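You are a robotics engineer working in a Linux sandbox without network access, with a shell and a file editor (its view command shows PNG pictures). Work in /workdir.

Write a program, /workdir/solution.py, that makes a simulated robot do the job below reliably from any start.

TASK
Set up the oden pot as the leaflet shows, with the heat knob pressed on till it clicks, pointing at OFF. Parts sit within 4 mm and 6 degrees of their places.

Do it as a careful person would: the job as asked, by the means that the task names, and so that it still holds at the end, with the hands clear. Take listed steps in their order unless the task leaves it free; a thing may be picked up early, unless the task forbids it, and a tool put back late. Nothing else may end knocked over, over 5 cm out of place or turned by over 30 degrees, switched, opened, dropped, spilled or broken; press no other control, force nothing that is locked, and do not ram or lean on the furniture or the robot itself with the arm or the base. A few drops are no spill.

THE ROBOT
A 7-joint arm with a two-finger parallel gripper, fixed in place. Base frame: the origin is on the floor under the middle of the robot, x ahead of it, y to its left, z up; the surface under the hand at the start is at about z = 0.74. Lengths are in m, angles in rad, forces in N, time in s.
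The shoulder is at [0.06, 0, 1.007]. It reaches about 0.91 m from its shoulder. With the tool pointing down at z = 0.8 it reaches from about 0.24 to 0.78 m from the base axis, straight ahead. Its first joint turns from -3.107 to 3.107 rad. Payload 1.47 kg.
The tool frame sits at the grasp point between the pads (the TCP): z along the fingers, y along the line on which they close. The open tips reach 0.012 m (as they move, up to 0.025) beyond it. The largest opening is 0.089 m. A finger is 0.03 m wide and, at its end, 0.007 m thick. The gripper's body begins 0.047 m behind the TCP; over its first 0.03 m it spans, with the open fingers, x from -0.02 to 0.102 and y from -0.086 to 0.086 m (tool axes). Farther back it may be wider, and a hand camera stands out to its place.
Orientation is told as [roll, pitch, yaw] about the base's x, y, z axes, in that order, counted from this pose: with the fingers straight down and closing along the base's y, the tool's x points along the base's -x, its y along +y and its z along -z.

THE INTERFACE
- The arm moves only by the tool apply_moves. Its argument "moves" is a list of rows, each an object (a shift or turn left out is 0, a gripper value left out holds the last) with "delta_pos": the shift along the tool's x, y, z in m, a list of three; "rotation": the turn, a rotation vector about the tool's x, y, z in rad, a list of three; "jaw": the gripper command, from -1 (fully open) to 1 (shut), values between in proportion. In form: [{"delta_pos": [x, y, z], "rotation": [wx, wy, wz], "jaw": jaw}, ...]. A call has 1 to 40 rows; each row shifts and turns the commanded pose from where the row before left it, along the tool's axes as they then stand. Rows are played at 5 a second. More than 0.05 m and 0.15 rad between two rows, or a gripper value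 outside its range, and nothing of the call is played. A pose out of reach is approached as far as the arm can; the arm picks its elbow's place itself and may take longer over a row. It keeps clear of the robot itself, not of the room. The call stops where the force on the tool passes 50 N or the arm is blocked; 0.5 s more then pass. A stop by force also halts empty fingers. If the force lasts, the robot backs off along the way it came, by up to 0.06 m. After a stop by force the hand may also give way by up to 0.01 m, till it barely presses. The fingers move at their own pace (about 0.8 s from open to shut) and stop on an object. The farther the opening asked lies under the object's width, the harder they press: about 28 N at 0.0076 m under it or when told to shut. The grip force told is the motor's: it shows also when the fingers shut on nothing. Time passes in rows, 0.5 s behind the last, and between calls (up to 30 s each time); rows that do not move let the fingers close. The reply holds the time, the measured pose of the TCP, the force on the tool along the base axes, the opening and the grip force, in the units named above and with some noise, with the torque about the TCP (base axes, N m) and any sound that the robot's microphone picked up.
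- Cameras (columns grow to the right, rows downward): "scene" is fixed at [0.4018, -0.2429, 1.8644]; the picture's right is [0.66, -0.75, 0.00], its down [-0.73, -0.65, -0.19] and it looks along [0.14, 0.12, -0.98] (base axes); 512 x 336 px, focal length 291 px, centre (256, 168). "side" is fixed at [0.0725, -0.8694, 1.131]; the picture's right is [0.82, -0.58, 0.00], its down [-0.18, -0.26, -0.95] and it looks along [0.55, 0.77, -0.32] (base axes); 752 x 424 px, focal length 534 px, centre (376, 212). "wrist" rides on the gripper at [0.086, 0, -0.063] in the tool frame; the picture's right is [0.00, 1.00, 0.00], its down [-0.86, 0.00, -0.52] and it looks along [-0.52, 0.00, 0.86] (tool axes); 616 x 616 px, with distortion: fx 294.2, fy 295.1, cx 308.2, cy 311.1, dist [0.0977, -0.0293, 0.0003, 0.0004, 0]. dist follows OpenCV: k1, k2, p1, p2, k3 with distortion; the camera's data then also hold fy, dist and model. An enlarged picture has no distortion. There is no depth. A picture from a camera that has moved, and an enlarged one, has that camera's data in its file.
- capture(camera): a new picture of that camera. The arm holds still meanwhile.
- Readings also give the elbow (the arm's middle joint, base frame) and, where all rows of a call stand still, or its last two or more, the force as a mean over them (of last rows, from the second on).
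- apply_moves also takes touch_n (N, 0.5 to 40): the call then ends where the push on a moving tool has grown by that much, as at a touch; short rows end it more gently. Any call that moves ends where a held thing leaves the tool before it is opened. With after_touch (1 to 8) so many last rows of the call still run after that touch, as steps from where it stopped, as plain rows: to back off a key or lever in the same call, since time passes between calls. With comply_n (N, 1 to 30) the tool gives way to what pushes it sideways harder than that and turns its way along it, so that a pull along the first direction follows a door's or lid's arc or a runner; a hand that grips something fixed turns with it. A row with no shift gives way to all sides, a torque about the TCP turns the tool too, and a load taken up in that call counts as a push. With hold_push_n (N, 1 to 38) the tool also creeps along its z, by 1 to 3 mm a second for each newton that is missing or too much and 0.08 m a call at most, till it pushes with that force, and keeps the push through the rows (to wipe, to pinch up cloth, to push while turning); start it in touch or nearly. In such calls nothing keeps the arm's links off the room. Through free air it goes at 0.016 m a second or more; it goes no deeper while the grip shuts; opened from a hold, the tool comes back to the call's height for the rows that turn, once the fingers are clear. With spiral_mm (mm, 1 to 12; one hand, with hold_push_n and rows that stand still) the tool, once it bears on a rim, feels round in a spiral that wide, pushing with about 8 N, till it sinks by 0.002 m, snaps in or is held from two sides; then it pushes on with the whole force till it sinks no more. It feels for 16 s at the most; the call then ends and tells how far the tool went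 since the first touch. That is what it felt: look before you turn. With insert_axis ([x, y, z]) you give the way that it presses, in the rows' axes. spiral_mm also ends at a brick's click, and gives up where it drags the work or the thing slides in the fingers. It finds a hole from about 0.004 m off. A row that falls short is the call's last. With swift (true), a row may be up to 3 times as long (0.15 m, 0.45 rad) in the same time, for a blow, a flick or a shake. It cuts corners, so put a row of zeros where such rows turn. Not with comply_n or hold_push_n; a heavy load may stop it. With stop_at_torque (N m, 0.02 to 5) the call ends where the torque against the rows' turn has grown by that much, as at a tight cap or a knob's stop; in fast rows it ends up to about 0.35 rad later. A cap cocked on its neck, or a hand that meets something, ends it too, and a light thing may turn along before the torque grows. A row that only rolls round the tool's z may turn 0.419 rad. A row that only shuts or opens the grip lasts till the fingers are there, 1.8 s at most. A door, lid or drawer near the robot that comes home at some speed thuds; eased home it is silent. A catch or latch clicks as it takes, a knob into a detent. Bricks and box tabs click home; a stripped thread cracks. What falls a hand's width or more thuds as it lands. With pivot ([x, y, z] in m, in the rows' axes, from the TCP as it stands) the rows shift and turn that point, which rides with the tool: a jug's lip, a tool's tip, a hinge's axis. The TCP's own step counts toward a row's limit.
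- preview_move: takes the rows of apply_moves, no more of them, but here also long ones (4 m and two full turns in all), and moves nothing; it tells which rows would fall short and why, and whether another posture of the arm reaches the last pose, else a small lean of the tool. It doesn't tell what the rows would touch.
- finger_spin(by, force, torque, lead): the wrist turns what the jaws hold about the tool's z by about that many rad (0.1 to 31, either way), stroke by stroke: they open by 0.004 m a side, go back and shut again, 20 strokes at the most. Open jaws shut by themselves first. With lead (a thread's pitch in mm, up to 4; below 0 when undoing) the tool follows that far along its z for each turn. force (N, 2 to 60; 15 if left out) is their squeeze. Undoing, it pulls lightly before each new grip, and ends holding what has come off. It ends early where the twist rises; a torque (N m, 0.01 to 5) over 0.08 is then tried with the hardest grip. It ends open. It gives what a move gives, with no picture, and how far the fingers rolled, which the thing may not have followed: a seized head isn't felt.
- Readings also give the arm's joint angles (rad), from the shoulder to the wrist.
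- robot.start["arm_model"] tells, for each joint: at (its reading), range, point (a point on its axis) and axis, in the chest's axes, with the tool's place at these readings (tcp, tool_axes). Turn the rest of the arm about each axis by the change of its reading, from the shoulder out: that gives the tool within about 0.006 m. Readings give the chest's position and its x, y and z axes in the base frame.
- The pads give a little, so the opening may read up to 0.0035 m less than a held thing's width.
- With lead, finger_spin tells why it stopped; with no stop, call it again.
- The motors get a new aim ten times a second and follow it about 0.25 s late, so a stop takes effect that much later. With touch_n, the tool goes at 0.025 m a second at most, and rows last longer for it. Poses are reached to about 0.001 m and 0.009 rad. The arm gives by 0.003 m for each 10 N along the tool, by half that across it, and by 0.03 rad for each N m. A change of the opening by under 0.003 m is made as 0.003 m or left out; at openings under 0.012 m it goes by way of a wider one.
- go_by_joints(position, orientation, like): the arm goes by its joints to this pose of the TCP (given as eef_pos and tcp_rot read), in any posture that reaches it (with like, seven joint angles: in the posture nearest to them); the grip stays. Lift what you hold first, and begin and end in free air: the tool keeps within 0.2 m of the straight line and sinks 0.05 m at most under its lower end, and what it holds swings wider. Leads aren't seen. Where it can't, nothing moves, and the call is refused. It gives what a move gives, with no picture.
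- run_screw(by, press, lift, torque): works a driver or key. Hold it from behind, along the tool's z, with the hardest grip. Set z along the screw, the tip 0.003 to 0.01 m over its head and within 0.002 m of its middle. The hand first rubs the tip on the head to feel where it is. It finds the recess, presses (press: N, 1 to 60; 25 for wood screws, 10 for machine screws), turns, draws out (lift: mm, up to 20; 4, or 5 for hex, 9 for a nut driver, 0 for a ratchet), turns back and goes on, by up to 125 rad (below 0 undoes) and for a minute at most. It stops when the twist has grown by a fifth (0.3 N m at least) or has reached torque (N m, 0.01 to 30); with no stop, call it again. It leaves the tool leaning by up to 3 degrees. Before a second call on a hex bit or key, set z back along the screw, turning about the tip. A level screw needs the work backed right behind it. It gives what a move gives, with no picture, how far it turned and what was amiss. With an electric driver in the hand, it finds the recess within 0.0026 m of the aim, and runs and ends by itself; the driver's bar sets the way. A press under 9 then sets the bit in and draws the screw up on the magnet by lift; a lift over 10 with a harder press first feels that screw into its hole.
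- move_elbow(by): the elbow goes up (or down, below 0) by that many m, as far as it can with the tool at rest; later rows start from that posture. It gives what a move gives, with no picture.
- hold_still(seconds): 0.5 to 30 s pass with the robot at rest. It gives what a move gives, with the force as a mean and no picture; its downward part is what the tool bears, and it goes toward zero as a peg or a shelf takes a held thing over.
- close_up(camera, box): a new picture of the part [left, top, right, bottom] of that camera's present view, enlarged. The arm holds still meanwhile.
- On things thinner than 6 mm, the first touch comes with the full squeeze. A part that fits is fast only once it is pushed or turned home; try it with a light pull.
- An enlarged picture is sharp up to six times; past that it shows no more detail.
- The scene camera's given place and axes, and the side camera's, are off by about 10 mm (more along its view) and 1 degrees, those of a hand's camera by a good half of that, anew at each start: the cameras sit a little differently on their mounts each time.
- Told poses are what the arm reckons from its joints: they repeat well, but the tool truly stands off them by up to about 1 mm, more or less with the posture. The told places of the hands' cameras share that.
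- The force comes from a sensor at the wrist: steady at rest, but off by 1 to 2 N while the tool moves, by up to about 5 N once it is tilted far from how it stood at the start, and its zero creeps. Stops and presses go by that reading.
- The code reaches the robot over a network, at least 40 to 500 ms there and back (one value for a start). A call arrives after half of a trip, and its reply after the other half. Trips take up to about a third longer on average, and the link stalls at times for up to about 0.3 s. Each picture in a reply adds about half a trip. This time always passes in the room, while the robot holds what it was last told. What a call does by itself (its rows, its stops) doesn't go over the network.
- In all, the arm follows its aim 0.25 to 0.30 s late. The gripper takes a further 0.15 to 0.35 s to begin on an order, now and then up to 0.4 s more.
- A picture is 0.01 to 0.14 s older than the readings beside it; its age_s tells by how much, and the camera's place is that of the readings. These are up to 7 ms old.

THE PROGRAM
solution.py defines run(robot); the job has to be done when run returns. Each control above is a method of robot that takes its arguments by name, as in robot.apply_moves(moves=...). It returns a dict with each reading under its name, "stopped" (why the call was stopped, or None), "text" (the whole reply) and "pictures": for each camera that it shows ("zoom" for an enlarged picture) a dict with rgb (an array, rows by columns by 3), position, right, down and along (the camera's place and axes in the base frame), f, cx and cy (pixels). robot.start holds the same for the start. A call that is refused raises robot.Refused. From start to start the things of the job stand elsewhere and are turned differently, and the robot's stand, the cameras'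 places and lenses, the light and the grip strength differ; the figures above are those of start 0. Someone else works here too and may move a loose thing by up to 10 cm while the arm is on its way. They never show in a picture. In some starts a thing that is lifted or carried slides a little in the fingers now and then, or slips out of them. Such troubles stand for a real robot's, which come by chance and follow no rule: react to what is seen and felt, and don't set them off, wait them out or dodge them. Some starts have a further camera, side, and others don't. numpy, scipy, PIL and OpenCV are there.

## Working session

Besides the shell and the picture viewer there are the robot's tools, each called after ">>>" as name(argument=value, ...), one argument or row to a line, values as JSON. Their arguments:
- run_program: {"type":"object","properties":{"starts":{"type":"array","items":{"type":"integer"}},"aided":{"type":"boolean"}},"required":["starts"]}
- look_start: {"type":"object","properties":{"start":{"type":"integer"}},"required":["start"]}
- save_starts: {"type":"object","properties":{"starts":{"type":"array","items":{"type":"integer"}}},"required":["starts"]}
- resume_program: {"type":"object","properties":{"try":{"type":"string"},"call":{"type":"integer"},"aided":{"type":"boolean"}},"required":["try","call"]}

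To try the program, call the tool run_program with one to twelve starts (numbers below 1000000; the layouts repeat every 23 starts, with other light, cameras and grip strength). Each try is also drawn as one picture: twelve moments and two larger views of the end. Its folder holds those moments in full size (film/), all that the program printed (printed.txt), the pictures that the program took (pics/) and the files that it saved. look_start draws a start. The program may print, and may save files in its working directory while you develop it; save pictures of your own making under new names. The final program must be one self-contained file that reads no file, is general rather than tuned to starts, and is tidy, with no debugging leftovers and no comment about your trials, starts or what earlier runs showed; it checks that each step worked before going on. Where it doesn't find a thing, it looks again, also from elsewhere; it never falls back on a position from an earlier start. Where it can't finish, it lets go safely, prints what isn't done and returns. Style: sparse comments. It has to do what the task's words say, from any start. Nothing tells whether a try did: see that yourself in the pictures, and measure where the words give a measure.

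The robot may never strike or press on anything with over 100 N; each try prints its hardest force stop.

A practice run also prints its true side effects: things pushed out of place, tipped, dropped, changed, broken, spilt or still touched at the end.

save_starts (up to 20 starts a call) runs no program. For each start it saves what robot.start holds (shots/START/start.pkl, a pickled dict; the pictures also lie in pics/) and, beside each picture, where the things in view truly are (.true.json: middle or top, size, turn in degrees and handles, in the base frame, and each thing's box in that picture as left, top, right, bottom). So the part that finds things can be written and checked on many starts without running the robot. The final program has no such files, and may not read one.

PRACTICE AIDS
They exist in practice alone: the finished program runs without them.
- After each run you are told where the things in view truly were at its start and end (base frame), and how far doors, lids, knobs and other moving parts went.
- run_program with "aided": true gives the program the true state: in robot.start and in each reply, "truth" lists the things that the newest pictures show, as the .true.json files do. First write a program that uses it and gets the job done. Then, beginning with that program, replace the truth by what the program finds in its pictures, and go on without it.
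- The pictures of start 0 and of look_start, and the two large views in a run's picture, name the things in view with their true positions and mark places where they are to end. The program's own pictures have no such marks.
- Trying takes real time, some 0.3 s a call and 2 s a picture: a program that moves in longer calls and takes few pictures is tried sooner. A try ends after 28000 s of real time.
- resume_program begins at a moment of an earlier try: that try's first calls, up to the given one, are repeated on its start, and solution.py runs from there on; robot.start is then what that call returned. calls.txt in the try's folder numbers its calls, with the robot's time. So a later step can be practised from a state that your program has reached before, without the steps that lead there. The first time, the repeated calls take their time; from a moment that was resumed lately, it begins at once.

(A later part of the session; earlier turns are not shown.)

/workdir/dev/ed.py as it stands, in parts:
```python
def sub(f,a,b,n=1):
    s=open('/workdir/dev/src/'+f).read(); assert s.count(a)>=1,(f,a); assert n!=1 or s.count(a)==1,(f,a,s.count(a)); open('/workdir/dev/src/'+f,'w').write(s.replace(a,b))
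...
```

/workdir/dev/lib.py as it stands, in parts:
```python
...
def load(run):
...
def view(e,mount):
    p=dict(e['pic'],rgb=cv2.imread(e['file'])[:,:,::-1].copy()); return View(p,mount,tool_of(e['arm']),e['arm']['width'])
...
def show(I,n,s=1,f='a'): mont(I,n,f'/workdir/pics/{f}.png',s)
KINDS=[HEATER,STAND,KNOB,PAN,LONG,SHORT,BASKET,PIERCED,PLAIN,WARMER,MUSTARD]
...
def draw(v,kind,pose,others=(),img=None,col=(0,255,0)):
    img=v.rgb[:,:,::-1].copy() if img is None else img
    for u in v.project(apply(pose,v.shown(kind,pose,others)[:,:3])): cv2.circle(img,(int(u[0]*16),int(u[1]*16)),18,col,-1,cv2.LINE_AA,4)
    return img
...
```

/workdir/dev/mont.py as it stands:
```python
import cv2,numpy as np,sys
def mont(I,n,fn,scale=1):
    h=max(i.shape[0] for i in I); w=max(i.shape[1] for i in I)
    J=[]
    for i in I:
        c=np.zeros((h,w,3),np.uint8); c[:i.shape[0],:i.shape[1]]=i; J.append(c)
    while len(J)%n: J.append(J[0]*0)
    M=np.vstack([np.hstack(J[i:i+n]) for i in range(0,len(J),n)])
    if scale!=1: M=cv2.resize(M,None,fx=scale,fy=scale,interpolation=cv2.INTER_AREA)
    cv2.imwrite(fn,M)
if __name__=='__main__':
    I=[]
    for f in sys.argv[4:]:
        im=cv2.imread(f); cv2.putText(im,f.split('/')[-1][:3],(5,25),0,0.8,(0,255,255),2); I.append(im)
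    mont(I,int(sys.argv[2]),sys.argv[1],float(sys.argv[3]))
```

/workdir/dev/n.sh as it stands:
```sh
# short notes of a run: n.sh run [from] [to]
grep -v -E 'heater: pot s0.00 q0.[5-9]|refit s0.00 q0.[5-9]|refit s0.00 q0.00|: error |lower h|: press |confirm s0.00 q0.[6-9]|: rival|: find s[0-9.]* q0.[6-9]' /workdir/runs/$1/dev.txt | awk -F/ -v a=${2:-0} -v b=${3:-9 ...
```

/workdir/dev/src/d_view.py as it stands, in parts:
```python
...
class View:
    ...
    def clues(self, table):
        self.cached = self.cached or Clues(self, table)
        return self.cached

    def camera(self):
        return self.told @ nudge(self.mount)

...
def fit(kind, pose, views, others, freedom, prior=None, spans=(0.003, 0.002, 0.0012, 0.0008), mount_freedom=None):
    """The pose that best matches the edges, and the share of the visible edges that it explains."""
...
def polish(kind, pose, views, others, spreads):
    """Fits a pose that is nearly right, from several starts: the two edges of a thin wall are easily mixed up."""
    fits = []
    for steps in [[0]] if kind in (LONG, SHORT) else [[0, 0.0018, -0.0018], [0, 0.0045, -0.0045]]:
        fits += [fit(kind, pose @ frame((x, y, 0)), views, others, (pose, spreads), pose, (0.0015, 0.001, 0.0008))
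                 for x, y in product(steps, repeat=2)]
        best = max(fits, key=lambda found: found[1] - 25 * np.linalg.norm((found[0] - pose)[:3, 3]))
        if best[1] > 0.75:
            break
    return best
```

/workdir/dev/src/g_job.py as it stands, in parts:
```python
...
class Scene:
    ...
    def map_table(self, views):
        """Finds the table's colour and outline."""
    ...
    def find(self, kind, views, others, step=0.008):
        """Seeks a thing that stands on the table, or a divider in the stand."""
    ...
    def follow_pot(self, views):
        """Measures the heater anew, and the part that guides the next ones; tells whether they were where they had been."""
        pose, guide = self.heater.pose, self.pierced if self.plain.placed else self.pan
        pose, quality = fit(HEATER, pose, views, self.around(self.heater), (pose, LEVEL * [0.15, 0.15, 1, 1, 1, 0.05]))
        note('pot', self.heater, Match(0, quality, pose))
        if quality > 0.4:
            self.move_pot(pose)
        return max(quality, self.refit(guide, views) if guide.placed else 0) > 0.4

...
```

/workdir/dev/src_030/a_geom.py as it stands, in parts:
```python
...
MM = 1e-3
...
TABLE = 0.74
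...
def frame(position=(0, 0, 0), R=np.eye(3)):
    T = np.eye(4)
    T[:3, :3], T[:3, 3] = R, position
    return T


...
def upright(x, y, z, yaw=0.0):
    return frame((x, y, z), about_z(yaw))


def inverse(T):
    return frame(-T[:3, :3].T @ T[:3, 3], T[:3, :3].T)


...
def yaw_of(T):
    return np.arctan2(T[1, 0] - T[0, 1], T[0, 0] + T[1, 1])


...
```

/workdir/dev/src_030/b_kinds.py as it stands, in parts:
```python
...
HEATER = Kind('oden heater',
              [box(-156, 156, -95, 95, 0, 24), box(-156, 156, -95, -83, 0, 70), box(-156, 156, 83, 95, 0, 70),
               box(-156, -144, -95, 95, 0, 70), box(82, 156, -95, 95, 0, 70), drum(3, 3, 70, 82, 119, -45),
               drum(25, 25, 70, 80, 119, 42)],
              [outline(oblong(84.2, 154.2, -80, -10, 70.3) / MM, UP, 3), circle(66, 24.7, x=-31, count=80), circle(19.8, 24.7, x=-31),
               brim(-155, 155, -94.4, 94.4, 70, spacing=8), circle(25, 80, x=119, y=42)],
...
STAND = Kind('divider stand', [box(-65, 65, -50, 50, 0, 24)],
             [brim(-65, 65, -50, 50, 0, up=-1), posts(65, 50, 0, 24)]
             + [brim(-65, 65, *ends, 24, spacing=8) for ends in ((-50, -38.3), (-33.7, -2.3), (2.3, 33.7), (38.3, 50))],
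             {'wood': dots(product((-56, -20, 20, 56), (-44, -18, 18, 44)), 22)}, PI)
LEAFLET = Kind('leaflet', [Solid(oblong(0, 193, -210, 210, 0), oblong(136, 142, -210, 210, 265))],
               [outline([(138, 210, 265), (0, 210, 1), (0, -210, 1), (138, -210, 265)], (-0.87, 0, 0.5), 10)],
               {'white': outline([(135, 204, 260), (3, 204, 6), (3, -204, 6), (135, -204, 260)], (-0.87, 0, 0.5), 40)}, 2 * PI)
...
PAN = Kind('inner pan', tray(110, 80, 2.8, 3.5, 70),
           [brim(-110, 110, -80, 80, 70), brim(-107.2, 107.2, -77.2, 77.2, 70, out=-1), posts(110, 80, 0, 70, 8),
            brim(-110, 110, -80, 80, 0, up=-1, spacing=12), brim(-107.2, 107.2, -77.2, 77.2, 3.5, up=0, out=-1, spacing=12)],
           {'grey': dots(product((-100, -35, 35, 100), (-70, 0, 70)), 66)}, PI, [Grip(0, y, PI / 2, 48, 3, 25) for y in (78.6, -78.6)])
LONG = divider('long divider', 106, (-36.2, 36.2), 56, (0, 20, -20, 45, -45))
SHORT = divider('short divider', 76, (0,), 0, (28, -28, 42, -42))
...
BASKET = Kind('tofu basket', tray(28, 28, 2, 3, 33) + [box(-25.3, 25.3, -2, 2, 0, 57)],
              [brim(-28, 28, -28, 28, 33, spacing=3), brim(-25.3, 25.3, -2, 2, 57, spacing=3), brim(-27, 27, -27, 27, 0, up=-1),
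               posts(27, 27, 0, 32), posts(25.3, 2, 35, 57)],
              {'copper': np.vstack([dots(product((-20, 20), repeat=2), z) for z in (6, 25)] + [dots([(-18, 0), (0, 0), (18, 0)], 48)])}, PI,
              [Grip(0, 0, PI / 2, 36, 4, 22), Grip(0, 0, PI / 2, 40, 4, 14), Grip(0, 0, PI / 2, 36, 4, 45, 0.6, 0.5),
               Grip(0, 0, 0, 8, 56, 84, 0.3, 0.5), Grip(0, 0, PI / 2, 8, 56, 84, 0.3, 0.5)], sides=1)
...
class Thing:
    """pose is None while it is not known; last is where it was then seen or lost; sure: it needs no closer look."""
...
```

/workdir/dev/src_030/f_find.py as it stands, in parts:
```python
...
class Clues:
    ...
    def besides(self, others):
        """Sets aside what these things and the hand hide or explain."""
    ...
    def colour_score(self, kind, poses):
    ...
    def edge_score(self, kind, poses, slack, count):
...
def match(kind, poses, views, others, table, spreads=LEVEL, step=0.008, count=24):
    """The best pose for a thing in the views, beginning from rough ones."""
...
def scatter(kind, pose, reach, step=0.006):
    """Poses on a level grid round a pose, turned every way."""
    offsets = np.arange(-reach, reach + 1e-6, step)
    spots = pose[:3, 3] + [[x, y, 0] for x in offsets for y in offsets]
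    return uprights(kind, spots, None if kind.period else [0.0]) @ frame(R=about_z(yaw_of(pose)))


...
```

```bash
cd /workdir/dev && python - <<'E'
from ed import *
sub('d_view.py','''    fits = []
    for steps in [[0]] if kind in (LONG, SHORT) else [[0, 0.0018, -0.0018], [0, 0.0045, -0.0045]]:
        fits += [fit(kind, pose @ frame((x, y, 0)), views, others, (pose, spreads), pose, (0.0015, 0.001, 0.0008))
                 for x, y in product(steps, repeat=2)]
''','''    fits = []
    for step in [0] if kind in (LONG, SHORT) else [0.0018] if kind in (PAN, BASKET) else [0.0018, 0.0045]:
        fits += [fit(kind, pose @ frame((x, y, 0)), views, others, (pose, spreads), pose, (0.0015, 0.001, 0.0008))
                 for x, y in product({0, step, -step}, repeat=2)]
''')
sub('g_job.py',"self.pierced if self.plain.placed else self.pan","self.pierced if self.pierced.placed else self.pan")
E
sh build.sh
```

```text
(no output)
```

>>> run_program(
  starts=[244,245,246,247,248,249],
  aided=true,
)

```text
start 244: the simulator could not run this start; take another

start 245: the program ran to its end; ended at 956 s after 590 calls; force stops 0; side effects: none; picture: runs/031_start245/film.png
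truly, at the start (base frame, m): oden heater middle [0.459, 0.102, 0.781], turned 161.0 degrees; inner pan middle [0.383, 0.415, 0.775], turned -68.0 degrees; long divider middle [0.627, 0.417, 0.778], turned -92.0 degrees; short divider middle [0.555, 0.419, 0.778], turned -92.0 degrees; short divider middle [0.591, 0.418, 0.778], turned -92.0 degrees; tofu basket middle [0.669, -0.372, 0.768], turned 164.0 degrees; pierced lid middle [0.456, -0.166, 0.758], turned 38.0 degrees; plain lid middle [0.67, -0.209, 0.758], turned 2.0 degrees; sake warmer middle [0.798, -0.167, 0.802], turned 72.0 degrees; mustard pot middle [0.758, -0.385, 0.767], turned 1.0 degrees; heat knob middle [0.482, -0.332, 0.75], turned -165.0 degrees
truly, at the end (base frame, m): oden heater middle [0.459, 0.102, 0.781], turned 161.0 degrees; inner pan middle [0.488, 0.094, 0.799], turned 160.0 degrees; long divider middle [0.488, 0.094, 0.796], turned 160.0 degrees; short divider middle [0.522, 0.082, 0.796], turned -109.0 degrees; short divider middle [0.454, 0.106, 0.796], turned -109.0 degrees; tofu basket middle [0.433, 0.154, 0.796], turned 161.0 degrees; pierced lid middle [0.541, 0.074, 0.847], turned 160.0 degrees; plain lid middle [0.435, 0.112, 0.847], turned -19.0 degrees; sake warmer middle [0.544, 0.031, 0.83], turned 77.0 degrees; mustard pot middle [0.332, 0.102, 0.837], turned -162.0 degrees; heat knob middle [0.362, 0.184, 0.821], turned 161.0 degrees
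real 1052 cpu 85 calls 590 MB 436; 258/40 long divider: TROUBLE it does not go in; 407/75 tofu basket: TROUBLE it has been moved

start 246: the program ran to its end; ended at 119 s after 64 calls; force stops 0; side effects: none; picture: runs/031_start246/film.png
truly, at the start (base frame, m): oden heater middle [0.487, -0.079, 0.781], turned 20.0 degrees; inner pan middle [0.465, 0.318, 0.775], turned -175.0 degrees; long divider middle [0.766, 0.186, 0.778], turned -83.0 degrees; short divider middle [0.695, 0.177, 0.778], turned -83.0 degrees; short divider middle [0.731, 0.181, 0.778], turned -83.0 degrees; tofu basket middle [0.452, -0.464, 0.768], turned 55.0 degrees; pierced lid middle [0.412, -0.33, 0.758], turned -91.0 degrees; plain lid middle [0.652, -0.347, 0.758], turned 88.0 degrees; sake warmer middle [0.715, -0.226, 0.802], turned 167.0 degrees; mustard pot middle [0.802, -0.349, 0.767], turned 56.0 degrees; heat knob middle [0.556, -0.446, 0.75], turned -148.0 degrees; divider stand middle [0.729, 0.181, 0.752], turned -83.0 degrees
truly, at the end (base frame, m): oden heater middle [0.487, -0.079, 0.781], turned 20.0 degrees; inner pan middle [0.465, 0.318, 0.775], turned -175.0 degrees; long divider middle [0.766, 0.186, 0.778], turned -83.0 degrees; short divider middle [0.695, 0.177, 0.778], turned -83.0 degrees; short divider middle [0.731, 0.181, 0.778], turned -83.0 degrees; tofu basket middle [0.452, -0.464, 0.768], turned 55.0 degrees; pierced lid middle [0.412, -0.33, 0.758], turned -91.0 degrees; plain lid middle [0.652, -0.347, 0.758], turned 88.0 degrees; sake warmer middle [0.715, -0.226, 0.802], turned 167.0 degrees; mustard pot middle [0.802, -0.349, 0.767], turned 56.0 degrees; heat knob middle [0.556, -0.446, 0.75], turned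 -148.0 degrees; divider stand middle [0.729, 0.181, 0.752], turned -83.0 degrees
real 145 cpu 34 calls 64 MB 419; not done (the heater was not found): heat knob, inner pan, l

start 247: the program ran to its end; ended at 821 s after 510 calls; force stops 0; side effects: none; picture: runs/031_start247/film.png
truly, at the start (base frame, m): oden heater middle [0.539, 0.024, 0.781], turned -170.0 degrees; inner pan middle [0.407, 0.355, 0.775], turned 79.0 degrees; long divider middle [0.725, 0.29, 0.778], turned -75.0 degrees; short divider middle [0.656, 0.271, 0.778], turned -75.0 degrees; short divider middle [0.691, 0.28, 0.778], turned -75.0 degrees; tofu basket middle [0.678, -0.506, 0.768], turned -157.0 degrees; pierced lid middle [0.341, -0.259, 0.758], turned 96.0 degrees; plain lid middle [0.656, -0.281, 0.758], turned 9.0 degrees; sake warmer middle [0.709, -0.141, 0.802], turned -81.0 degrees; mustard pot middle [0.509, -0.429, 0.767], turned 141.0 degrees; heat knob middle [0.327, -0.384, 0.75], turned 75.0 degrees
truly, at the end (base frame, m): oden heater middle [0.539, 0.024, 0.781], turned -170.0 degrees; inner pan middle [0.57, 0.032, 0.799], turned 10.0 degrees; long divider middle [0.57, 0.032, 0.796], turned -170.0 degrees; short divider middle [0.605, 0.039, 0.796], turned 100.0 degrees; short divider middle [0.535, 0.026, 0.796], turned 100.0 degrees; tofu basket middle [0.493, 0.057, 0.796], turned -170.0 degrees; pierced lid middle [0.625, 0.04, 0.847], turned -170.0 degrees; plain lid middle [0.516, 0.021, 0.847], turned 10.0 degrees; sake warmer middle [0.649, 0.003, 0.83], turned -77.0 degrees; mustard pot middle [0.431, -0.039, 0.837], turned -166.0 degrees; heat knob middle [0.414, 0.047, 0.821], turned -170.0 degrees
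real 795 cpu 102 calls 510 MB 380; 196/50 short divider: TROUBLE it slipped out of the fingers; 373/92 pierced lid: TROUBLE it slipped out of the fingers

start 248: the program ran to its end; ended at 1257 s after 767 calls; force stops 1, the hardest at 53 N; side effects: none; picture: runs/031_start248/film.png
truly, at the start (base frame, m): oden heater middle [0.521, -0.135, 0.781], turned -89.0 degrees; inner pan middle [0.381, 0.223, 0.775], turned -137.0 degrees; long divider middle [0.755, 0.029, 0.778], turned -108.0 degrees; short divider middle [0.686, 0.051, 0.778], turned -108.0 degrees; short divider middle [0.72, 0.04, 0.778], turned -108.0 degrees; tofu basket middle [0.564, -0.647, 0.768], turned 52.0 degrees; pierced lid middle [0.39, -0.418, 0.758], turned 39.0 degrees; plain lid middle [0.78, -0.437, 0.758], turned -78.0 degrees; sake warmer middle [0.695, -0.199, 0.802], turned 127.0 degrees; mustard pot middle [0.648, -0.576, 0.767], turned -176.0 degrees; heat knob middle [0.531, -0.494, 0.75], turned 17.0 degrees; divider stand middle [0.718, 0.04, 0.752], turned -108.0 degrees
truly, at the end (base frame, m): oden heater middle [0.521, -0.135, 0.781], turned -89.0 degrees; inner pan middle [0.52, -0.103, 0.799], turned 90.0 degrees; long divider middle [0.52, -0.104, 0.796], turned 90.0 degrees; short divider middle [0.521, -0.068, 0.796], turned -180.0 degrees; short divider middle [0.521, -0.139, 0.796], turned -180.0 degrees; tofu basket middle [0.481, -0.177, 0.796], turned 90.0 degrees; pierced lid middle [0.521, -0.048, 0.847], turned -89.0 degrees; plain lid middle [0.521, -0.16, 0.847], turned -90.0 degrees; sake warmer middle [0.56, -0.031, 0.83], turned 144.0 degrees; mustard pot middle [0.563, -0.253, 0.837], turned 134.0 degrees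; heat knob middle [0.477, -0.254, 0.821], turned -89.0 degrees; divider stand middle [0.718, 0.066, 0.752], turned -110.0 degrees
real 1346 cpu 124 calls 767 MB 541; 101/31 inner pan: TROUBLE it slipped out of the fingers; 317/54 short divider: TROUBLE it does not go in

start 249: the program ran to its end; ended at 1814 s after 685 calls; force stops 0; side effects: none; picture: runs/031_start249/film.png
truly, at the start (base frame, m): oden heater middle [0.422, 0.094, 0.781], turned -140.0 degrees; inner pan middle [0.416, 0.428, 0.775], turned -126.0 degrees; long divider middle [0.742, 0.23, 0.778], turned -111.0 degrees; short divider middle [0.675, 0.256, 0.778], turned -111.0 degrees; short divider middle [0.709, 0.243, 0.778], turned -111.0 degrees; tofu basket middle [0.678, -0.044, 0.768], turned 157.0 degrees; pierced lid middle [0.439, -0.264, 0.758], turned -42.0 degrees; plain lid middle [0.636, -0.213, 0.758], turned 10.0 degrees; sake warmer middle [0.683, 0.068, 0.802], turned -161.0 degrees; mustard pot middle [0.758, -0.37, 0.767], turned -97.0 degrees; heat knob middle [0.625, -0.369, 0.75], turned 20.0 degrees; divider stand middle [0.707, 0.244, 0.752], turned -111.0 degrees
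truly, at the end (base frame, m): oden heater middle [0.422, 0.094, 0.781], turned -140.0 degrees; inner pan middle [0.446, 0.116, 0.799], turned -140.0 degrees; long divider middle [0.447, 0.116, 0.796], turned -140.0 degrees; short divider middle [0.475, 0.139, 0.796], turned -50.0 degrees; short divider middle [0.419, 0.093, 0.796], turned 130.0 degrees; tofu basket middle [0.654, -0.041, 0.768], turned 171.0 degrees; pierced lid middle [0.439, -0.264, 0.758], turned -42.0 degrees; plain lid middle [0.636, -0.213, 0.758], turned 10.0 degrees; sake warmer middle [0.683, 0.068, 0.802], turned -161.0 degrees; mustard pot middle [0.758, -0.37, 0.767], turned -97.0 degrees; heat knob middle [0.302, 0.053, 0.821], turned -141.0 degrees; leaflet middle [0.92, 0.079, 0.873], turned -88.0 degrees; divider stand middle [0.704, 0.248, 0.752], turned -112.0 degrees
real 14703 cpu 13201 calls 685 MB 347; 152/41 short divider: TROUBLE it slipped out of the fingers; 309/50 short divider: TROUBLE it does not go in; not done (the tofu basket would not go into its place): tofu
```

```bash
cd /workdir/dev; python chk.py 031 | cut -c1-170 | head -150; cat /workdir/runs/031_start246/dev.txt
```

```text
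not done (the heater was not found): heat knob, inner pan, long divider, short divider, short divider, tofu basket, pierced lid, plain lid, sake warmer, mustard potTraceback (most recent call last):
  File "/workdir/dev/chk.py", line 16, in <module>
    L=pickle.load(open(d+'/log.pkl','rb')); txt=open(d+'/dev.txt').read()
                  ~~~~^^^^^^^^^^^^^^^^^^^
FileNotFoundError: [Errno 2] No such file or directory: '/workdir/runs/031_start244/log.pkl'
```

```bash
cd /workdir/dev && rm -rf /workdir/runs/031_start244; python chk.py 031 | cut -c1-170 | head -120
```

```text
031_start245 OK worst (2.3, 'short divider') (1.0, 'pierced lid') snap maxF 16
      !! 71 apply_moves None stopped in row 5: it sank and bears again, or is held from two sides; the commanded pose is now the measured one
     71/22 heat knob: spiral [-1.21 0.39 -0.86] t: 138.1 eef_pos: [0.3612, 0.1849, 0.8407] tcp_rot: [0.0, 0.018, 2.655] force: [-0.3, -0.4, 1.3] mean force
     130/37 long divider: measure s1.44 q0.91 moved [-6.1 7.4 0.9] err [-3.8 7.3 0.4] y0.3 t11/4 <<<
     134/38 long divider: confirm s0.00 q0.76 moved [ 0.9 -0.1 0. ] err [-2.9 7.2 0.4] y0.2 t11/4 <<<
      !! 155 apply_moves None stopped in row 5: it sank and bears again, or is held from two sides; the commanded pose is now the measured one
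     155/39 long divider: spiral [-1.19 -0.82 31.13] t: 272.4 eef_pos: [0.4814, 0.0944, 0.8568] tcp_rot: [-0.004, 0.152, 2.805] force: [0.8, -0.5, 1.7] mea
     162/39 long divider: spiral [-2.4 -2.2 30.23] t: 296.2 eef_pos: [0.479, 0.0922, 0.8559] tcp_rot: [-0.006, 0.148, 2.81] force: [3.3, -3.1, 6.0] mean fo
     205/40 long divider: spiral [ 1.35 3.8 30.03] t: 361.8 eef_pos: [0.4818, 0.1, 0.8557] tcp_rot: [0.003, 0.307, 2.806] force: [-0.3, -0.6, 5.6] mean for
     232/40 long divider: spiral [-1.5 2.3 29.83] t: 407.1 eef_pos: [0.4803, 0.1023, 0.8555] tcp_rot: [0.0, 0.3, 2.785] force: [-1.3, -0.3, 4.5] mean force
     258/40 long divider: TROUBLE it does not go in
     308/49 long divider: measure free s1.30 q0.56 moved [ 8. -8. 2.8] err [ 2.7 -0. 4.7] y-0.4 t10/0 <<<
     308/49 short divider: doubted
     308/49 short divider: doubted
     321/54 long divider: confirm s0.00 q0.85 moved [0.7 0. 0. ] err [3.4 0. 4.7] y-0.5 t10/0 <<<
     407/75 tofu basket: confirm s0.00 q0.07 moved [-0.4 0.2 0. ] err [65.8 7.2 0.5] y1.5 t0/0 <<<
     407/75 tofu basket: TROUBLE it has been moved
     435/82 tofu basket: true up [-1.3 0.33] 0.4
     543/107 sake warmer: true up [-1.99 1.14] -0.0
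031_start246 FAIL(10) ['inner pan d408 z-24 y-15 t0', 'long divider d413 z-18 y77 t4', 'short divider d325 z-18 y-13 t4', 'short divider d352 z-18 y-13 t4', 'tofu basket 
     not done (the heater was not found): heat knob, inner pan, long divider, short divider, short divider, tofu basket, pierced lid, plain lid, sake warme
031_start247 OK worst (3.3, 'short divider') (0.0, 'tofu basket') snap maxF 24
      !! 171 apply_moves None stopped in row 5: it sank and bears again, or is held from two sides; the commanded pose is now the measured one
     171/44 short divider: spiral [-0.48 0.91 1.35] t: 299.1 eef_pos: [0.5422, -0.0169, 0.8237] tcp_rot: [0.012, -0.094, 1.739] force: [0.1, -0.3, 0.9] mea
     182/47 short divider: check free 0.71 s0.00 q0.77 moved [ 1.3 -8.1 -5.6] err [ 1.1 -4.6 -0.5] y-0.2 t0/0 <<<
      !! 196 apply_moves thud stopped in row 10: the held thing left the tool; the commanded pose is now the measured one
     196/50 short divider: TROUBLE it slipped out of the fingers
     209/53 short divider: find s-1.14 q0.25 err [150.8 62.7 37.2] y-2.1 t10/90 <<<
     209/53 short divider: find fallen s2.72 q0.85 err [-0.5 -1.2 0.5] y0.2 t90/90
     222/59 short divider: measure free s2.45 q0.53 moved [0.1 0.5 0. ] err [-0.3 -0.7 0.5] y0.3 t90/90
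     228/61 short divider: fetch [ 0. 0. 1.57 27.7 56. 68. 0. 2. -1.57] [ 0.56 0.43 0.76 0. -0. 1.41] -> [0.43 0.2 0.86 0. 0. 0.76]
     258/68 short divider: measure free s2.46 q0.64 moved [ 0.2 -0.1 -0. ] err [-0.2 -0.6 0.5] y0.1 t90/90
     306/78 short divider: measure free s2.26 q0.83 moved [-0.6 1.2 -6.7] err [ 0.1 -0.1 -0.5] y0.1 t0/0
     310/80 tofu basket: fetch [ 0. 0. 0. 8. 56. 84. 0.3 0.5 0. ] [ 0.79 -0.68 0.77 -0.19 -0.35 -0.5 ] -> [ 0.65 -0.9 0.77 -0.11 -0.38 -0.28]
      !! 373 apply_moves None stopped in row 4: the held thing left the tool; the commanded pose is now the measured one
     373/92 pierced lid: TROUBLE it slipped out of the fingers
     384/95 pierced lid: find fallen s4.46 q0.95 err [ 0. -0.2 0. ] y-0.2 t0/0
      !! 498 apply_moves None stopped in row 5: it sank and bears again, or is held from two sides; the commanded pose is now the measured one
     498/122 mustard pot: spiral [-0.68 -0.26 -0.23] t: 807.6 eef_pos: [0.4305, -0.0384, 0.8482] tcp_rot: [0.002, 0.0, -2.989] force: [0.1, 0.1, 0.9] mean 
031_start248 OK worst (2.1, 'mustard pot') (1.0, 'tofu basket') snap maxF 23
      !! 101 apply_moves thud stopped in row 13: the held thing left the tool; the commanded pose is now the measured one
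     101/31 inner pan: TROUBLE it slipped out of the fingers
     113/34 inner pan: find fallen s3.40 q0.77 err [-0.6 -1.2 -0. ] y-0.1 t0/0
     183/52 short divider: measure s1.64 q0.92 moved [-6.9 14.9 1.7] err [-3. 9.7 0.6] y-0.2 t16/4 <<<
     201/53 short divider: spiral [-3.95 -2.45 61.47] t: 370.1 eef_pos: [0.4798, -0.1453, 0.8877] tcp_rot: [0.007, 0.4, -3.124] force: [1.4, -1.0, 4.5] mea
     228/53 short divider: spiral [-2.6 4.7 57.07] t: 415.4 eef_pos: [0.4772, -0.1406, 0.8833] tcp_rot: [0.011, 0.396, -3.122] force: [0.2, -2.5, 4.9] mean
     264/54 short divider: spiral [-2.12 -3.95 54.47] t: 472.3 eef_pos: [0.4798, -0.1446, 0.8807] tcp_rot: [-0.01, 0.407, 3.112] force: [5.3, 4.0, 6.4] mea
     291/54 short divider: spiral [ 4.2 -0.7 47.57] t: 518.0 eef_pos: [0.484, -0.1453, 0.8738] tcp_rot: [-0.002, 0.409, -3.119] force: [4.1, 0.2, 4.8] mean
     317/54 short divider: TROUBLE it does not go in
      !! 318 apply_moves None stopped in row 34: the force on the tool passed its limit at 53 N (the readings are from after the stop); the commanded pose 
     359/60 short divider: measure free s-1.05 q0.14 moved [-15.9 6.7 38.9] err [74.5 71. 64.3] y-89.9 t173/90 <<<
     372/63 short divider: doubted
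     372/63 short divider: find fallen s2.75 q0.82 err [-1.3 -2. 0.5] y-0.3 t90/90
     385/69 short divider: measure free s2.41 q0.63 moved [ 0.7 0.8 -0. ] err [-0.5 -1.3 0.5] y-0.4 t90/90
     390/71 short divider: measure s0.74 q0.68 moved [-5.5 5.7 0.8] err [ 2.6 10.3 0.6] y-0.0 t7/8 <<<
     403/77 short divider: measure free s1.54 q0.48 moved [-10.2 -3.2 1.4] err [-1.5 -1.6 1.2] y-2.2 t7/8
     403/77 short divider: push [0. 0.02 0. ] from [0.45 0.22 0.77 0. 0. 1.29] True
     425/83 short divider: measure free s2.55 q0.63 moved [-1. -2.7 0. ] err [-0.9 -1.6 0.5] y0.3 t90/90
     425/83 short divider: fetch [-45. 0. 1.57 27.7 56. 68. 0. 2. 1.57] [ 0.41 0.3 0.76 0. 0. -0.38] -> [ 0.46 0.03 0.86 -0. 0. -0.51]
     459/90 short divider: measure free s2.52 q0.62 moved [ 0.2 -0.7 1.2] err [-0.5 -0.9 0.5] y-0.1 t90/90
     459/90 divider stand: doubted
      !! 509 apply_moves None stopped in row 5: it sank and bears again, or is held from two sides; the commanded pose is now the measured one
     509/100 short divider: spiral [-5.27 -1.66 3.75] t: 879.4 eef_pos: [0.544, -0.0686, 0.8261] tcp_rot: [-0.003, 0.072, -3.136] force: [-0.6, -0.3, 1.1] 
     529/105 tofu basket: fetch [ 0. 0. 0. 8. 56. 84. 0.3 0.5 0. ] [ 0.81 -0.91 0.77 0.12 -0.48 0.25] -> [ 0.65 -0.72 0.77 0.16 -0.47 0.33]
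     611/123 plain lid: fetch [ 0. 0. 1.57 17. 12. 70. 0.9 0.5 0. ] [ 0.83 -0.54 0.79 -0.13 -0.59 -0.22] -> [ 0.65 -0.71 0.79 -0.27 -0.54 -0.47]
      !! 656 apply_moves None stopped in row 5: it sank and bears again, or is held from two sides; the commanded pose is now the measured one
     656/129 plain lid: spiral [ 1.56 -0.45 -0.34] t: 1098.5 eef_pos: [0.5218, -0.16, 0.8705] tcp_rot: [0.002, 0.016, 1.573] force: [-0.2, 0.0, 0.5] mean f
     668/132 plain lid: true up [-1.69 -0.04] 0.0
     716/145 mustard pot: fetch [ 0. 0. nan 15. 46. 66. 0. 0. 0.] [ 0.81 -0.78 0.78 -0. -0.5 0. ] -> [ 0.65 -0.78 0.78 -0.13 -0.48 -0.25]
      !! 756 apply_moves None stopped in row 5: it sank and bears again, or is held from two sides; the commanded pose is now the measured one
     756/151 mustard pot: spiral [-0.52 1.4 0.01] t: 1243.5 eef_pos: [0.5629, -0.2535, 0.8483] tcp_rot: [0.005, 0.0, 1.782] force: [-1.0, 0.4, 0.2] mean fo
031_start249 FAIL(10) ['tofu basket d320 z-28 y-49 t0', 'pierced lid d417 z-89 y98 t0', 'plain lid d373 z-89 y-30 t0', 'sake warmer d168 z-28 y0 t0', 'mustard pot d535 z-
      !! 152 apply_moves None stopped in row 6: the held thing left the tool; the commanded pose is now the measured one
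     152/41 short divider: TROUBLE it slipped out of the fingers
     164/44 short divider: find fallen s1.32 q0.84 err [ 0.9 -0.7 0.9] y0.2 t8/8
     169/46 short divider: measure s0.90 q0.89 moved [-2.5 13.1 0.7] err [ 1.6 11.2 0.3] y0.1 t16/8 <<<
     193/49 short divider: spiral [ 2.45 0.15 65.23] t: 393.7 eef_pos: [0.3904, 0.1289, 0.8909] tcp_rot: [-0.002, 0.295, 2.271] force: [0.8, 0.6, 2.9] mean
     220/49 short divider: spiral [ 1.6 -3. 60.73] t: 442.7 eef_pos: [0.392, 0.1259, 0.8864] tcp_rot: [0.0, 0.291, 2.239] force: [-1.0, -1.0, 6.4] mean for
     256/50 short divider: spiral [-3.43 -1.17 59.63] t: 504.6 eef_pos: [0.3838, 0.1282, 0.8853] tcp_rot: [-0.016, 0.309, 2.209] force: [5.8, -2.2, 5.8] me
     283/50 short divider: spiral [ 6.6 2. 58.73] t: 553.6 eef_pos: [0.3904, 0.1302, 0.8844] tcp_rot: [-0.016, 0.302, 2.229] force: [0.0, 0.4, 3.1] mean fo
     309/50 short divider: TROUBLE it does not go in
     345/57 short divider: measure free s1.63 q0.68 moved [ 0.5 -16.1 -17.1] err [ 0.4 -0.1 0. ] y0.4 t0/0
     402/71 tofu basket: push [-0.02 0.01 0. ] from [ 0.68 -0.1 0.77 0. 0. -1.88] False
     418/73 tofu basket: push [-0.02 0.01 0. ] from [ 0.65 -0.09 0.77 0. 0. -1.88] False
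     432/75 tofu basket: push [ 0.02 -0.01 0. ] from [ 0.52 -0.03 0.77 -0.01 -0.2 -0.37] False
     446/77 tofu basket: push [-0.02 -0.01 0. ] from [ 0.65 -0.02 0.77 0. 0. -1.11] False
     460/79 tofu basket: push [ 0.02 -0.01 0. ] from [ 0.52 -0.04 0.77 -0. -0.2 -0.26] False
     475/81 tofu basket: push [-0.02 0.01 0. ] from [ 0.65 -0.09 0.77 0. 0. -1.78] False
     490/83 tofu basket: push [ 0.02 -0.01 0. ] from [ 0.52 -0.06 0.77 0. 0. -0.23] False
     503/85 tofu basket: push [-0.02 0. 0. ] from [ 0.72 -0.1 0.77 0.01 -0.2 1.43] False
     519/87 tofu basket: push [-0.02 0. 0. ] from [ 0.72 -0.1 0.77 0.01 -0.2 1.43] False
     532/89 tofu basket: push [0. 0.02 0. ] from [ 0.59 -0.15 0.77 0. 0. -1.66] False
     546/91 tofu basket: push [ 0.02 -0. 0. ] from [ 0.54 -0.01 0.77 0. 0. -1.8 ] False
     561/93 tofu basket: push [ 0.02 -0. 0. ] from [ 0.55 -0.01 0.77 0. 0. -1.8 ] False
     576/95 tofu basket: push [-0.02 -0.01 0. ] from [ 0.68 0.01 0.77 0. 0. -1.04] False
     589/97 tofu basket: push [ 0.02 -0. 0. ] from [ 0.55 -0.04 0.77 0. 0. -1.78] False
     604/99 tofu basket: push [-0.02 0. 0. ] from [ 0.68 -0.08 0.77 0. 0. -1.74] False
     618/101 tofu basket: push [ 0.02 -0.01 0. ] from [ 0.54 -0.06 0.77 0. 0. -1.77] False
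     634/103 tofu basket: push [-0.02 0. 0. ] from [ 0.69 -0.08 0.77 0. 0. -1.74] False
     647/105 tofu basket: push [0.02 0.01 0. ] from [ 0.56 -0.12 0.77 0. 0. 0.66] False
     660/107 tofu basket: push [-0.02 -0.01 0. ] from [ 0.68 -0. 0.77 0. 0. -1.03] False
     674/109 tofu basket: push [-0.02 -0.01 0. ] from [ 0.67 -0.01 0.77 0. 0. -0.98] False
     not done (the tofu basket would not go into its place): tofu basket, pierced lid, plain lid, sake warmer, mustard pot
```

View /workdir/runs/031_start246/film.png

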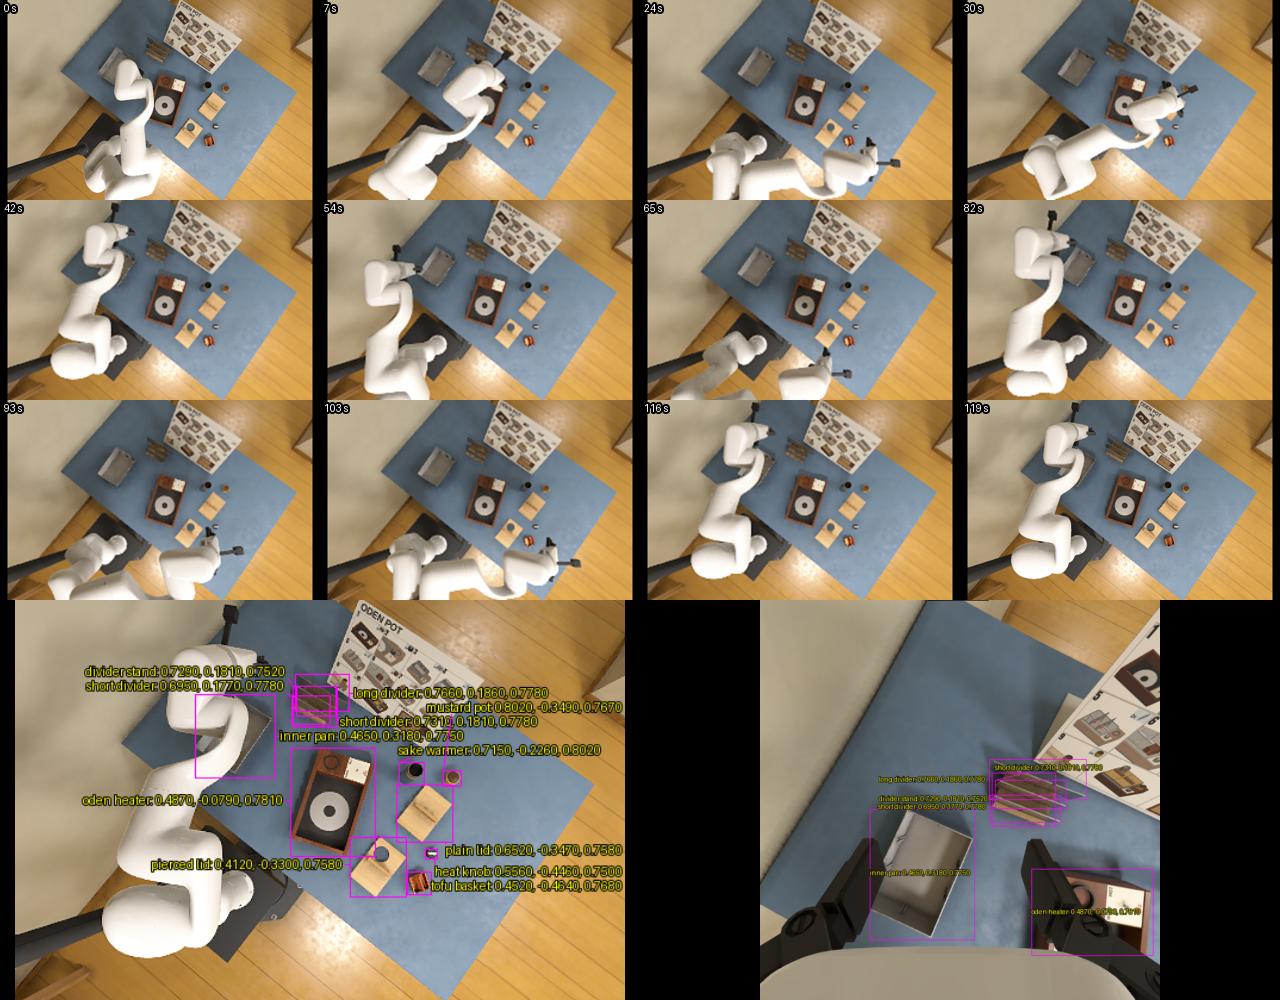

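```bash
cd /workdir/dev && cat > t26.py <<'E'
from lib import *
np.set_printoptions(precision=2,suppress=True,linewidth=200)
P=load('031_start246'); mount=np.zeros(6)
V=[view(e,mount) for e in P[:7]]
class S(Scene):
    def __init__(s): s.fences=[]; s.stand=Thing(STAND)
s=S(); s.map_table(V[:3]); print(s.shade, len(s.spots))
true=upright(.487,-.079,TABLE,np.radians(20))
for vs in (V[:3],V[3:7]):
    f=s.find(HEATER,vs,[],step=.015); print(f[:2],f.pose[:3,3],np.degrees(yaw_of(f.pose)))
    for v in vs:
        c=v.clues(s.shade).besides([])
        f=match(HEATER,scatter(HEATER,true,.024,.012),[v],[],s.shade)
        print('  ',c.colour_score(HEATER,true[None]),c.edge_score(HEATER,true[None],.015,200),c.edge_score(HEATER,true[None],.0007,200),f[:2],f.pose[:3,3],np.degrees(yaw_of(f.pose)))
show([draw(v,HEATER,true) for v in V[:3]],3)
E
rm -f ../pics/a.png; python t26.py
```

```text
[-0.24  0.02  5.02] 6990
(np.float64(0.4698568326721147), np.float64(0.2927669345579793)) [ 0.49 -0.07  0.74] 20.042039597093495
   [-0.2] [0.78] [-0.05] (np.float64(0.6376962483856242), np.float64(0.6724890829694323)) [ 0.48 -0.06  0.74] 18.837292032995226
   [0.56] [1.06] [0.01] (np.float64(0.7851746989574535), np.float64(0.44148936170212766)) [ 0.49 -0.07  0.74] 19.375773153458308
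   [0.38] [0.84] [-0.4] (np.float64(0.6082317845560642), np.float64(0.5880398671096345)) [ 0.49 -0.09  0.74] 19.58463490583599
(np.float64(0.4338729477289136), np.float64(0.23222060957910015)) [ 0.49 -0.08  0.74] 24.614404771228713
   [0.] [0.32] [-0.17] (np.float64(0.39417803172657595), np.float64(0.5053763440860215)) [ 0.49 -0.1   0.74] 19.73638441421027
   [0.39] [0.73] [-0.29] (np.float64(0.617713530008423), np.float64(0.46360153256704983)) [ 0.5  -0.09  0.74] 15.83846481321485
   [0.4] [0.71] [-0.37] (np.float64(0.4379129825716607), np.float64(0.4395973154362416)) [ 0.49 -0.07  0.74] 19.81373233150221
   [-0.26] [0.49] [-0.37] (np.float64(0.44317807427632677), np.float64(0.6)) [ 0.49 -0.06  0.74] 19.380821725629907
```

View /workdir/pics/a.png

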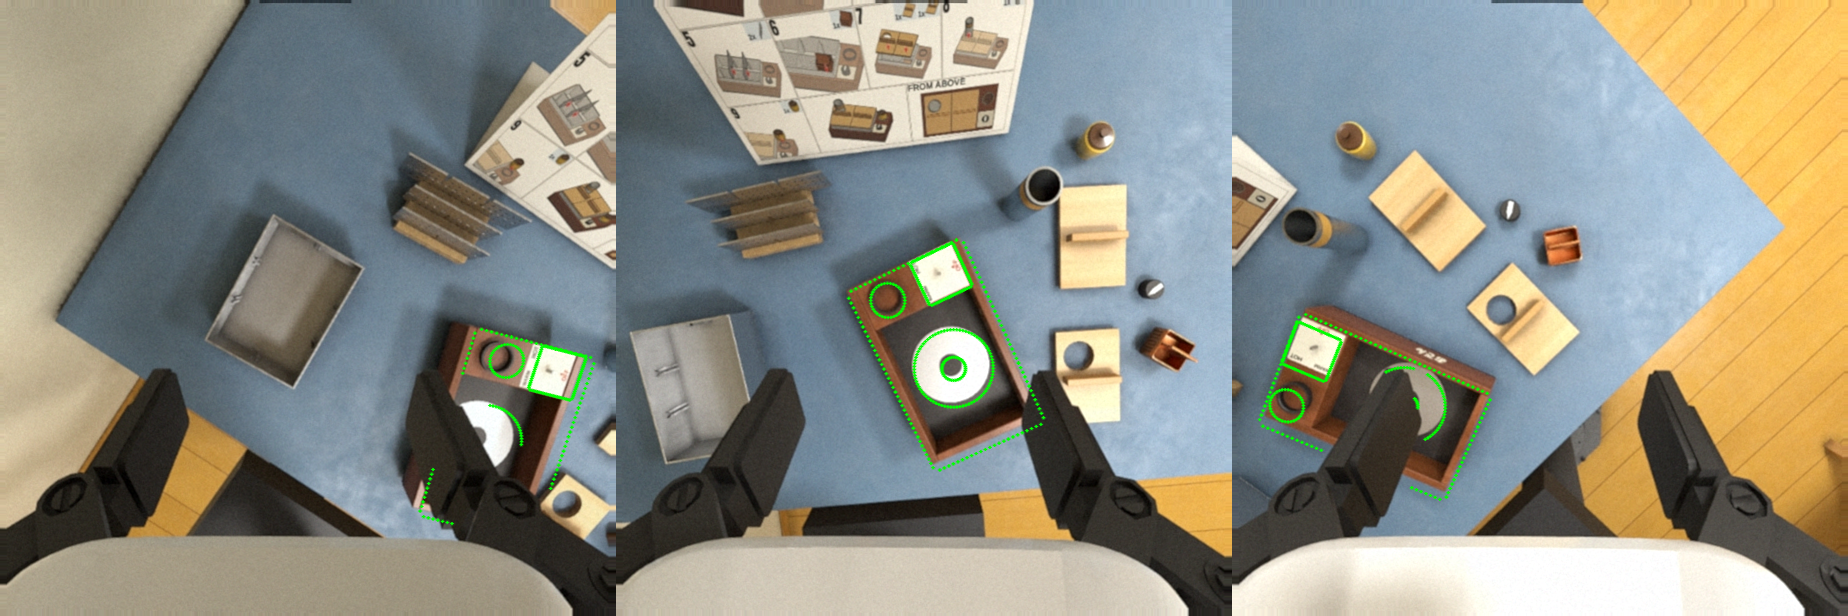

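```bash
cd /workdir/dev && grep -h "mount" /workdir/runs/0[123]*/dev.txt | sed -E 's/.*mount \[(.*)\] s([0-9.]*) q([0-9.]*).*/\1 \2 \3/' | sort -u | awk '{print}' | python -c "
import sys,numpy as np
A=np.array([l.split() for l in sys.stdin],float); np.set_printoptions(precision=1,suppress=True); print(len(A),A.std(0),np.abs(A).max(0),A[:,6].min(),np.sort(A[:,7])[:6]*100)"; sh n.sh 031_start245 120 330 | cut -c1-200; sh n.sh 031_start248 175 360 | cut -c1-200
```

```text
45 [3.9 3.4 6.6 6.  5.9 6.  0.  0. ] [ 9.2  8.  15.8 15.3 13.9 16.6  6.   1. ] 6.0 [89. 92. 92. 93. 93. 94.]
125/35 inner pan: check free 0.83 q0.83 moved [ 0.5 0.2 -0.7] err [ 0.3 -0.2 -0. ] y0.2 t0/0
130/37 long divider: measure s1.44 q0.91 moved [-6.1 7.4 0.9] err [-3.8 7.3 0.4] y0.3 t11/4 <<<
130/37 long divider: final [ 0. 0. 1.57 30. 3. 15. 0. 0. 0. ] [ 0.71 0.63 0.81 0.35 -0.04 0.88] -> [ 0.43 0.22 0.83 -0.16 -0.25 -0.57]
154/39 long divider: lowered h 64.6
 !! 155 apply_moves None stopped in row 5: it sank and bears again, or is held from two sides
155/39 long divider: spiral [-1.19 -0.82 31.13] t: 272.4 eef_pos: [0.4814, 0.0944, 0.8568] tcp_rot: [-0.004, 0.152, 2.805] force: [0.8, -0.5, 1.7] mean force: [1.15,
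161/39 long divider: lowered h 30.9
162/39 long divider: spiral [-2.4 -2.2 30.23] t: 296.2 eef_pos: [0.479, 0.0922, 0.8559] tcp_rot: [-0.006, 0.148, 2.81] force: [3.3, -3.1, 6.0] mean force: [0.74, -0.
188/39 long divider: lowered h 30.7
204/40 long divider: lowered h 30.1
205/40 long divider: spiral [ 1.35 3.8 30.03] t: 361.8 eef_pos: [0.4818, 0.1, 0.8557] tcp_rot: [0.003, 0.307, 2.806] force: [-0.3, -0.6, 5.6] mean force: [0.66, -1.0
231/40 long divider: lowered h 30.0
232/40 long divider: spiral [-1.5 2.3 29.83] t: 407.1 eef_pos: [0.4803, 0.1023, 0.8555] tcp_rot: [0.0, 0.3, 2.785] force: [-1.3, -0.3, 4.5] mean force: [0.86, -0.98,
258/40 long divider: lowered h 29.7
258/40 long divider: TROUBLE it does not go in
286/41 long divider: lowered h 2.3
294/43 long divider: measure s0.82 q0.49 moved [-0.6 -8. -2.3] err [-1.1 0.1 -0. ] y-0.4 t0/0
308/49 long divider: measure free s1.30 q0.56 moved [ 8. -8. 2.8] err [ 2.7 -0. 4.7] y-0.4 t10/0 <<<
308/49 short divider: doubted
308/49 short divider: doubted
312/51 short divider: measure s1.55 q0.87 moved [-1.3 -5.4 0.3] err [-1. 0.1 0.1] y0.3 t8/8
317/53 short divider: measure s1.53 q0.90 moved [-1.3 -7.8 0.6] err [-0.8 -0.4 0.4] y0.2 t7/8
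317/53 long divider: final [ 0. 0. 1.57 30. 3. 15. 0. 0. 0. ] [ 0.53 0.89 0.8 -0.13 -0.11 0.69] -> [ 0.44 0.22 0.82 0. 0. -0.56]
178/50 long divider: check free 0.60 q0.60 moved [-1.3 -0.8 -0. ] err [-1.7 -0.9 -0.5] y0.1 t0/0
183/52 short divider: measure s1.64 q0.92 moved [-6.9 14.9 1.7] err [-3. 9.7 0.6] y-0.2 t16/4 <<<
183/52 short divider: final [28. 0. 1.57 30. 3. 15. 0. 0. 0. ] [0.65 0.02 0.81 0.47 0.12 1.18] -> [ 0.45 -0.33 0.83 0.13 -0.38 0.34]
200/53 short divider: lowered h 65.3
201/53 short divider: spiral [-3.95 -2.45 61.47] t: 370.1 eef_pos: [0.4798, -0.1453, 0.8877] tcp_rot: [0.007, 0.4, -3.124] force: [1.4, -1.0, 4.5] mean force: [0.18,
227/53 short divider: lowered h 57.7
228/53 short divider: spiral [-2.6 4.7 57.07] t: 415.4 eef_pos: [0.4772, -0.1406, 0.8833] tcp_rot: [0.011, 0.396, -3.122] force: [0.2, -2.5, 4.9] mean force: [1.08, 
254/53 short divider: lowered h 56.5
263/54 short divider: lowered h 54.9
264/54 short divider: spiral [-2.12 -3.95 54.47] t: 472.3 eef_pos: [0.4798, -0.1446, 0.8807] tcp_rot: [-0.01, 0.407, 3.112] force: [5.3, 4.0, 6.4] mean force: [1.44,
290/54 short divider: lowered h 52.2
291/54 short divider: spiral [ 4.2 -0.7 47.57] t: 518.0 eef_pos: [0.484, -0.1453, 0.8738] tcp_rot: [-0.002, 0.409, -3.119] force: [4.1, 0.2, 4.8] mean force: [1.97, 
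317/54 short divider: lowered h 46.3
317/54 short divider: TROUBLE it does not go in
 !! 318 apply_moves None stopped in row 34: the force on the tool passed its limit at 53 N (the readings are from after the stop)
343/54 short divider: lowered h 114.1
359/60 short divider: measure free s-1.05 q0.14 moved [-15.9 6.7 38.9] err [74.5 71. 64.3] y-89.9 t173/90 <<<
```

```bash
cd /workdir/dev && cat > t27.py <<'E'
from lib import *
np.set_printoptions(precision=2,suppress=True,linewidth=200)
K={k.name:k for k in KINDS+[LEAFLET]}
I=[]
for run,n in (('031_start245',130),('031_start248',183),('031_start249',169)):
    P=load(run); i=[i for i,e in enumerate(P) if e['n']==n][0]; c,e=P[i-1],P[i]
    nt=[x for x in e['notes'] if x[0]=='measure'][0]; kind=K[nt[1]]
    others=[Thing(K[a],p) for a,p in c['world'] if p is not None and not np.allclose(p,nt[2])]
    v=view(e,c['mount']); img=draw(v,kind,nt[3][2],others); img=draw(v,kind,nt[2],others,img,(0,0,255)); 
    st=[o for o in others if o.kind is STAND][0]; img=draw(v,STAND,st.pose,[],img,(255,255,0)); I+=[v.rgb[:,:,::-1].copy(),img]
    print((inverse(st.pose)@nt[3][2])[:3,3]/MM,(inverse(st.pose)@nt[2])[:3,3]/MM,(inverse(st.pose)@v.camera())[:3,3]/MM,[ (t['name'],t['centre'],t['yaw']) for t in c['truth'] if 'divider' in t['name']],st.pose[:3,3])
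show(I[::2]+I[1::2],3)
E
rm -f ../pics/a.png; python t27.py
```

```text
[-7.19 29.62 10.88] [ 0. 36. 10.] [ 13.95  78.93 272.18] [('long divider', [0.627, 0.417, 0.778], -92.0), ('short divider', [0.555, 0.419, 0.778], -92.0), ('short divider', [0.591, 0.418, 0.778], -92.0), ('divider stand', [0.589, 0.418, 0.752], -92.0)] [0.59 0.42 0.74]
[-11.96 -11.27  11.73] [ 0. -0. 10.] [  1.1   49.9  214.02] [('long divider', [0.521, -0.106, 0.796], 91.0), ('short divider', [0.686, 0.051, 0.778], -108.0), ('short divider', [0.72, 0.04, 0.778], -108.0), ('divider stand', [0.718, 0.04, 0.752], -108.0)] [0.72 0.04 0.74]
[-15.67  -8.11  11.3 ] [-4.35 -1.16 10.64] [ -0.52  50.17 215.24] [('long divider', [0.447, 0.115, 0.796], -140.0), ('short divider', [0.675, 0.256, 0.778], -111.0), ('short divider', [0.711, 0.247, 0.778], -111.0), ('divider stand', [0.707, 0.244, 0.752], -111.0)] [0.71 0.24 0.74]
```

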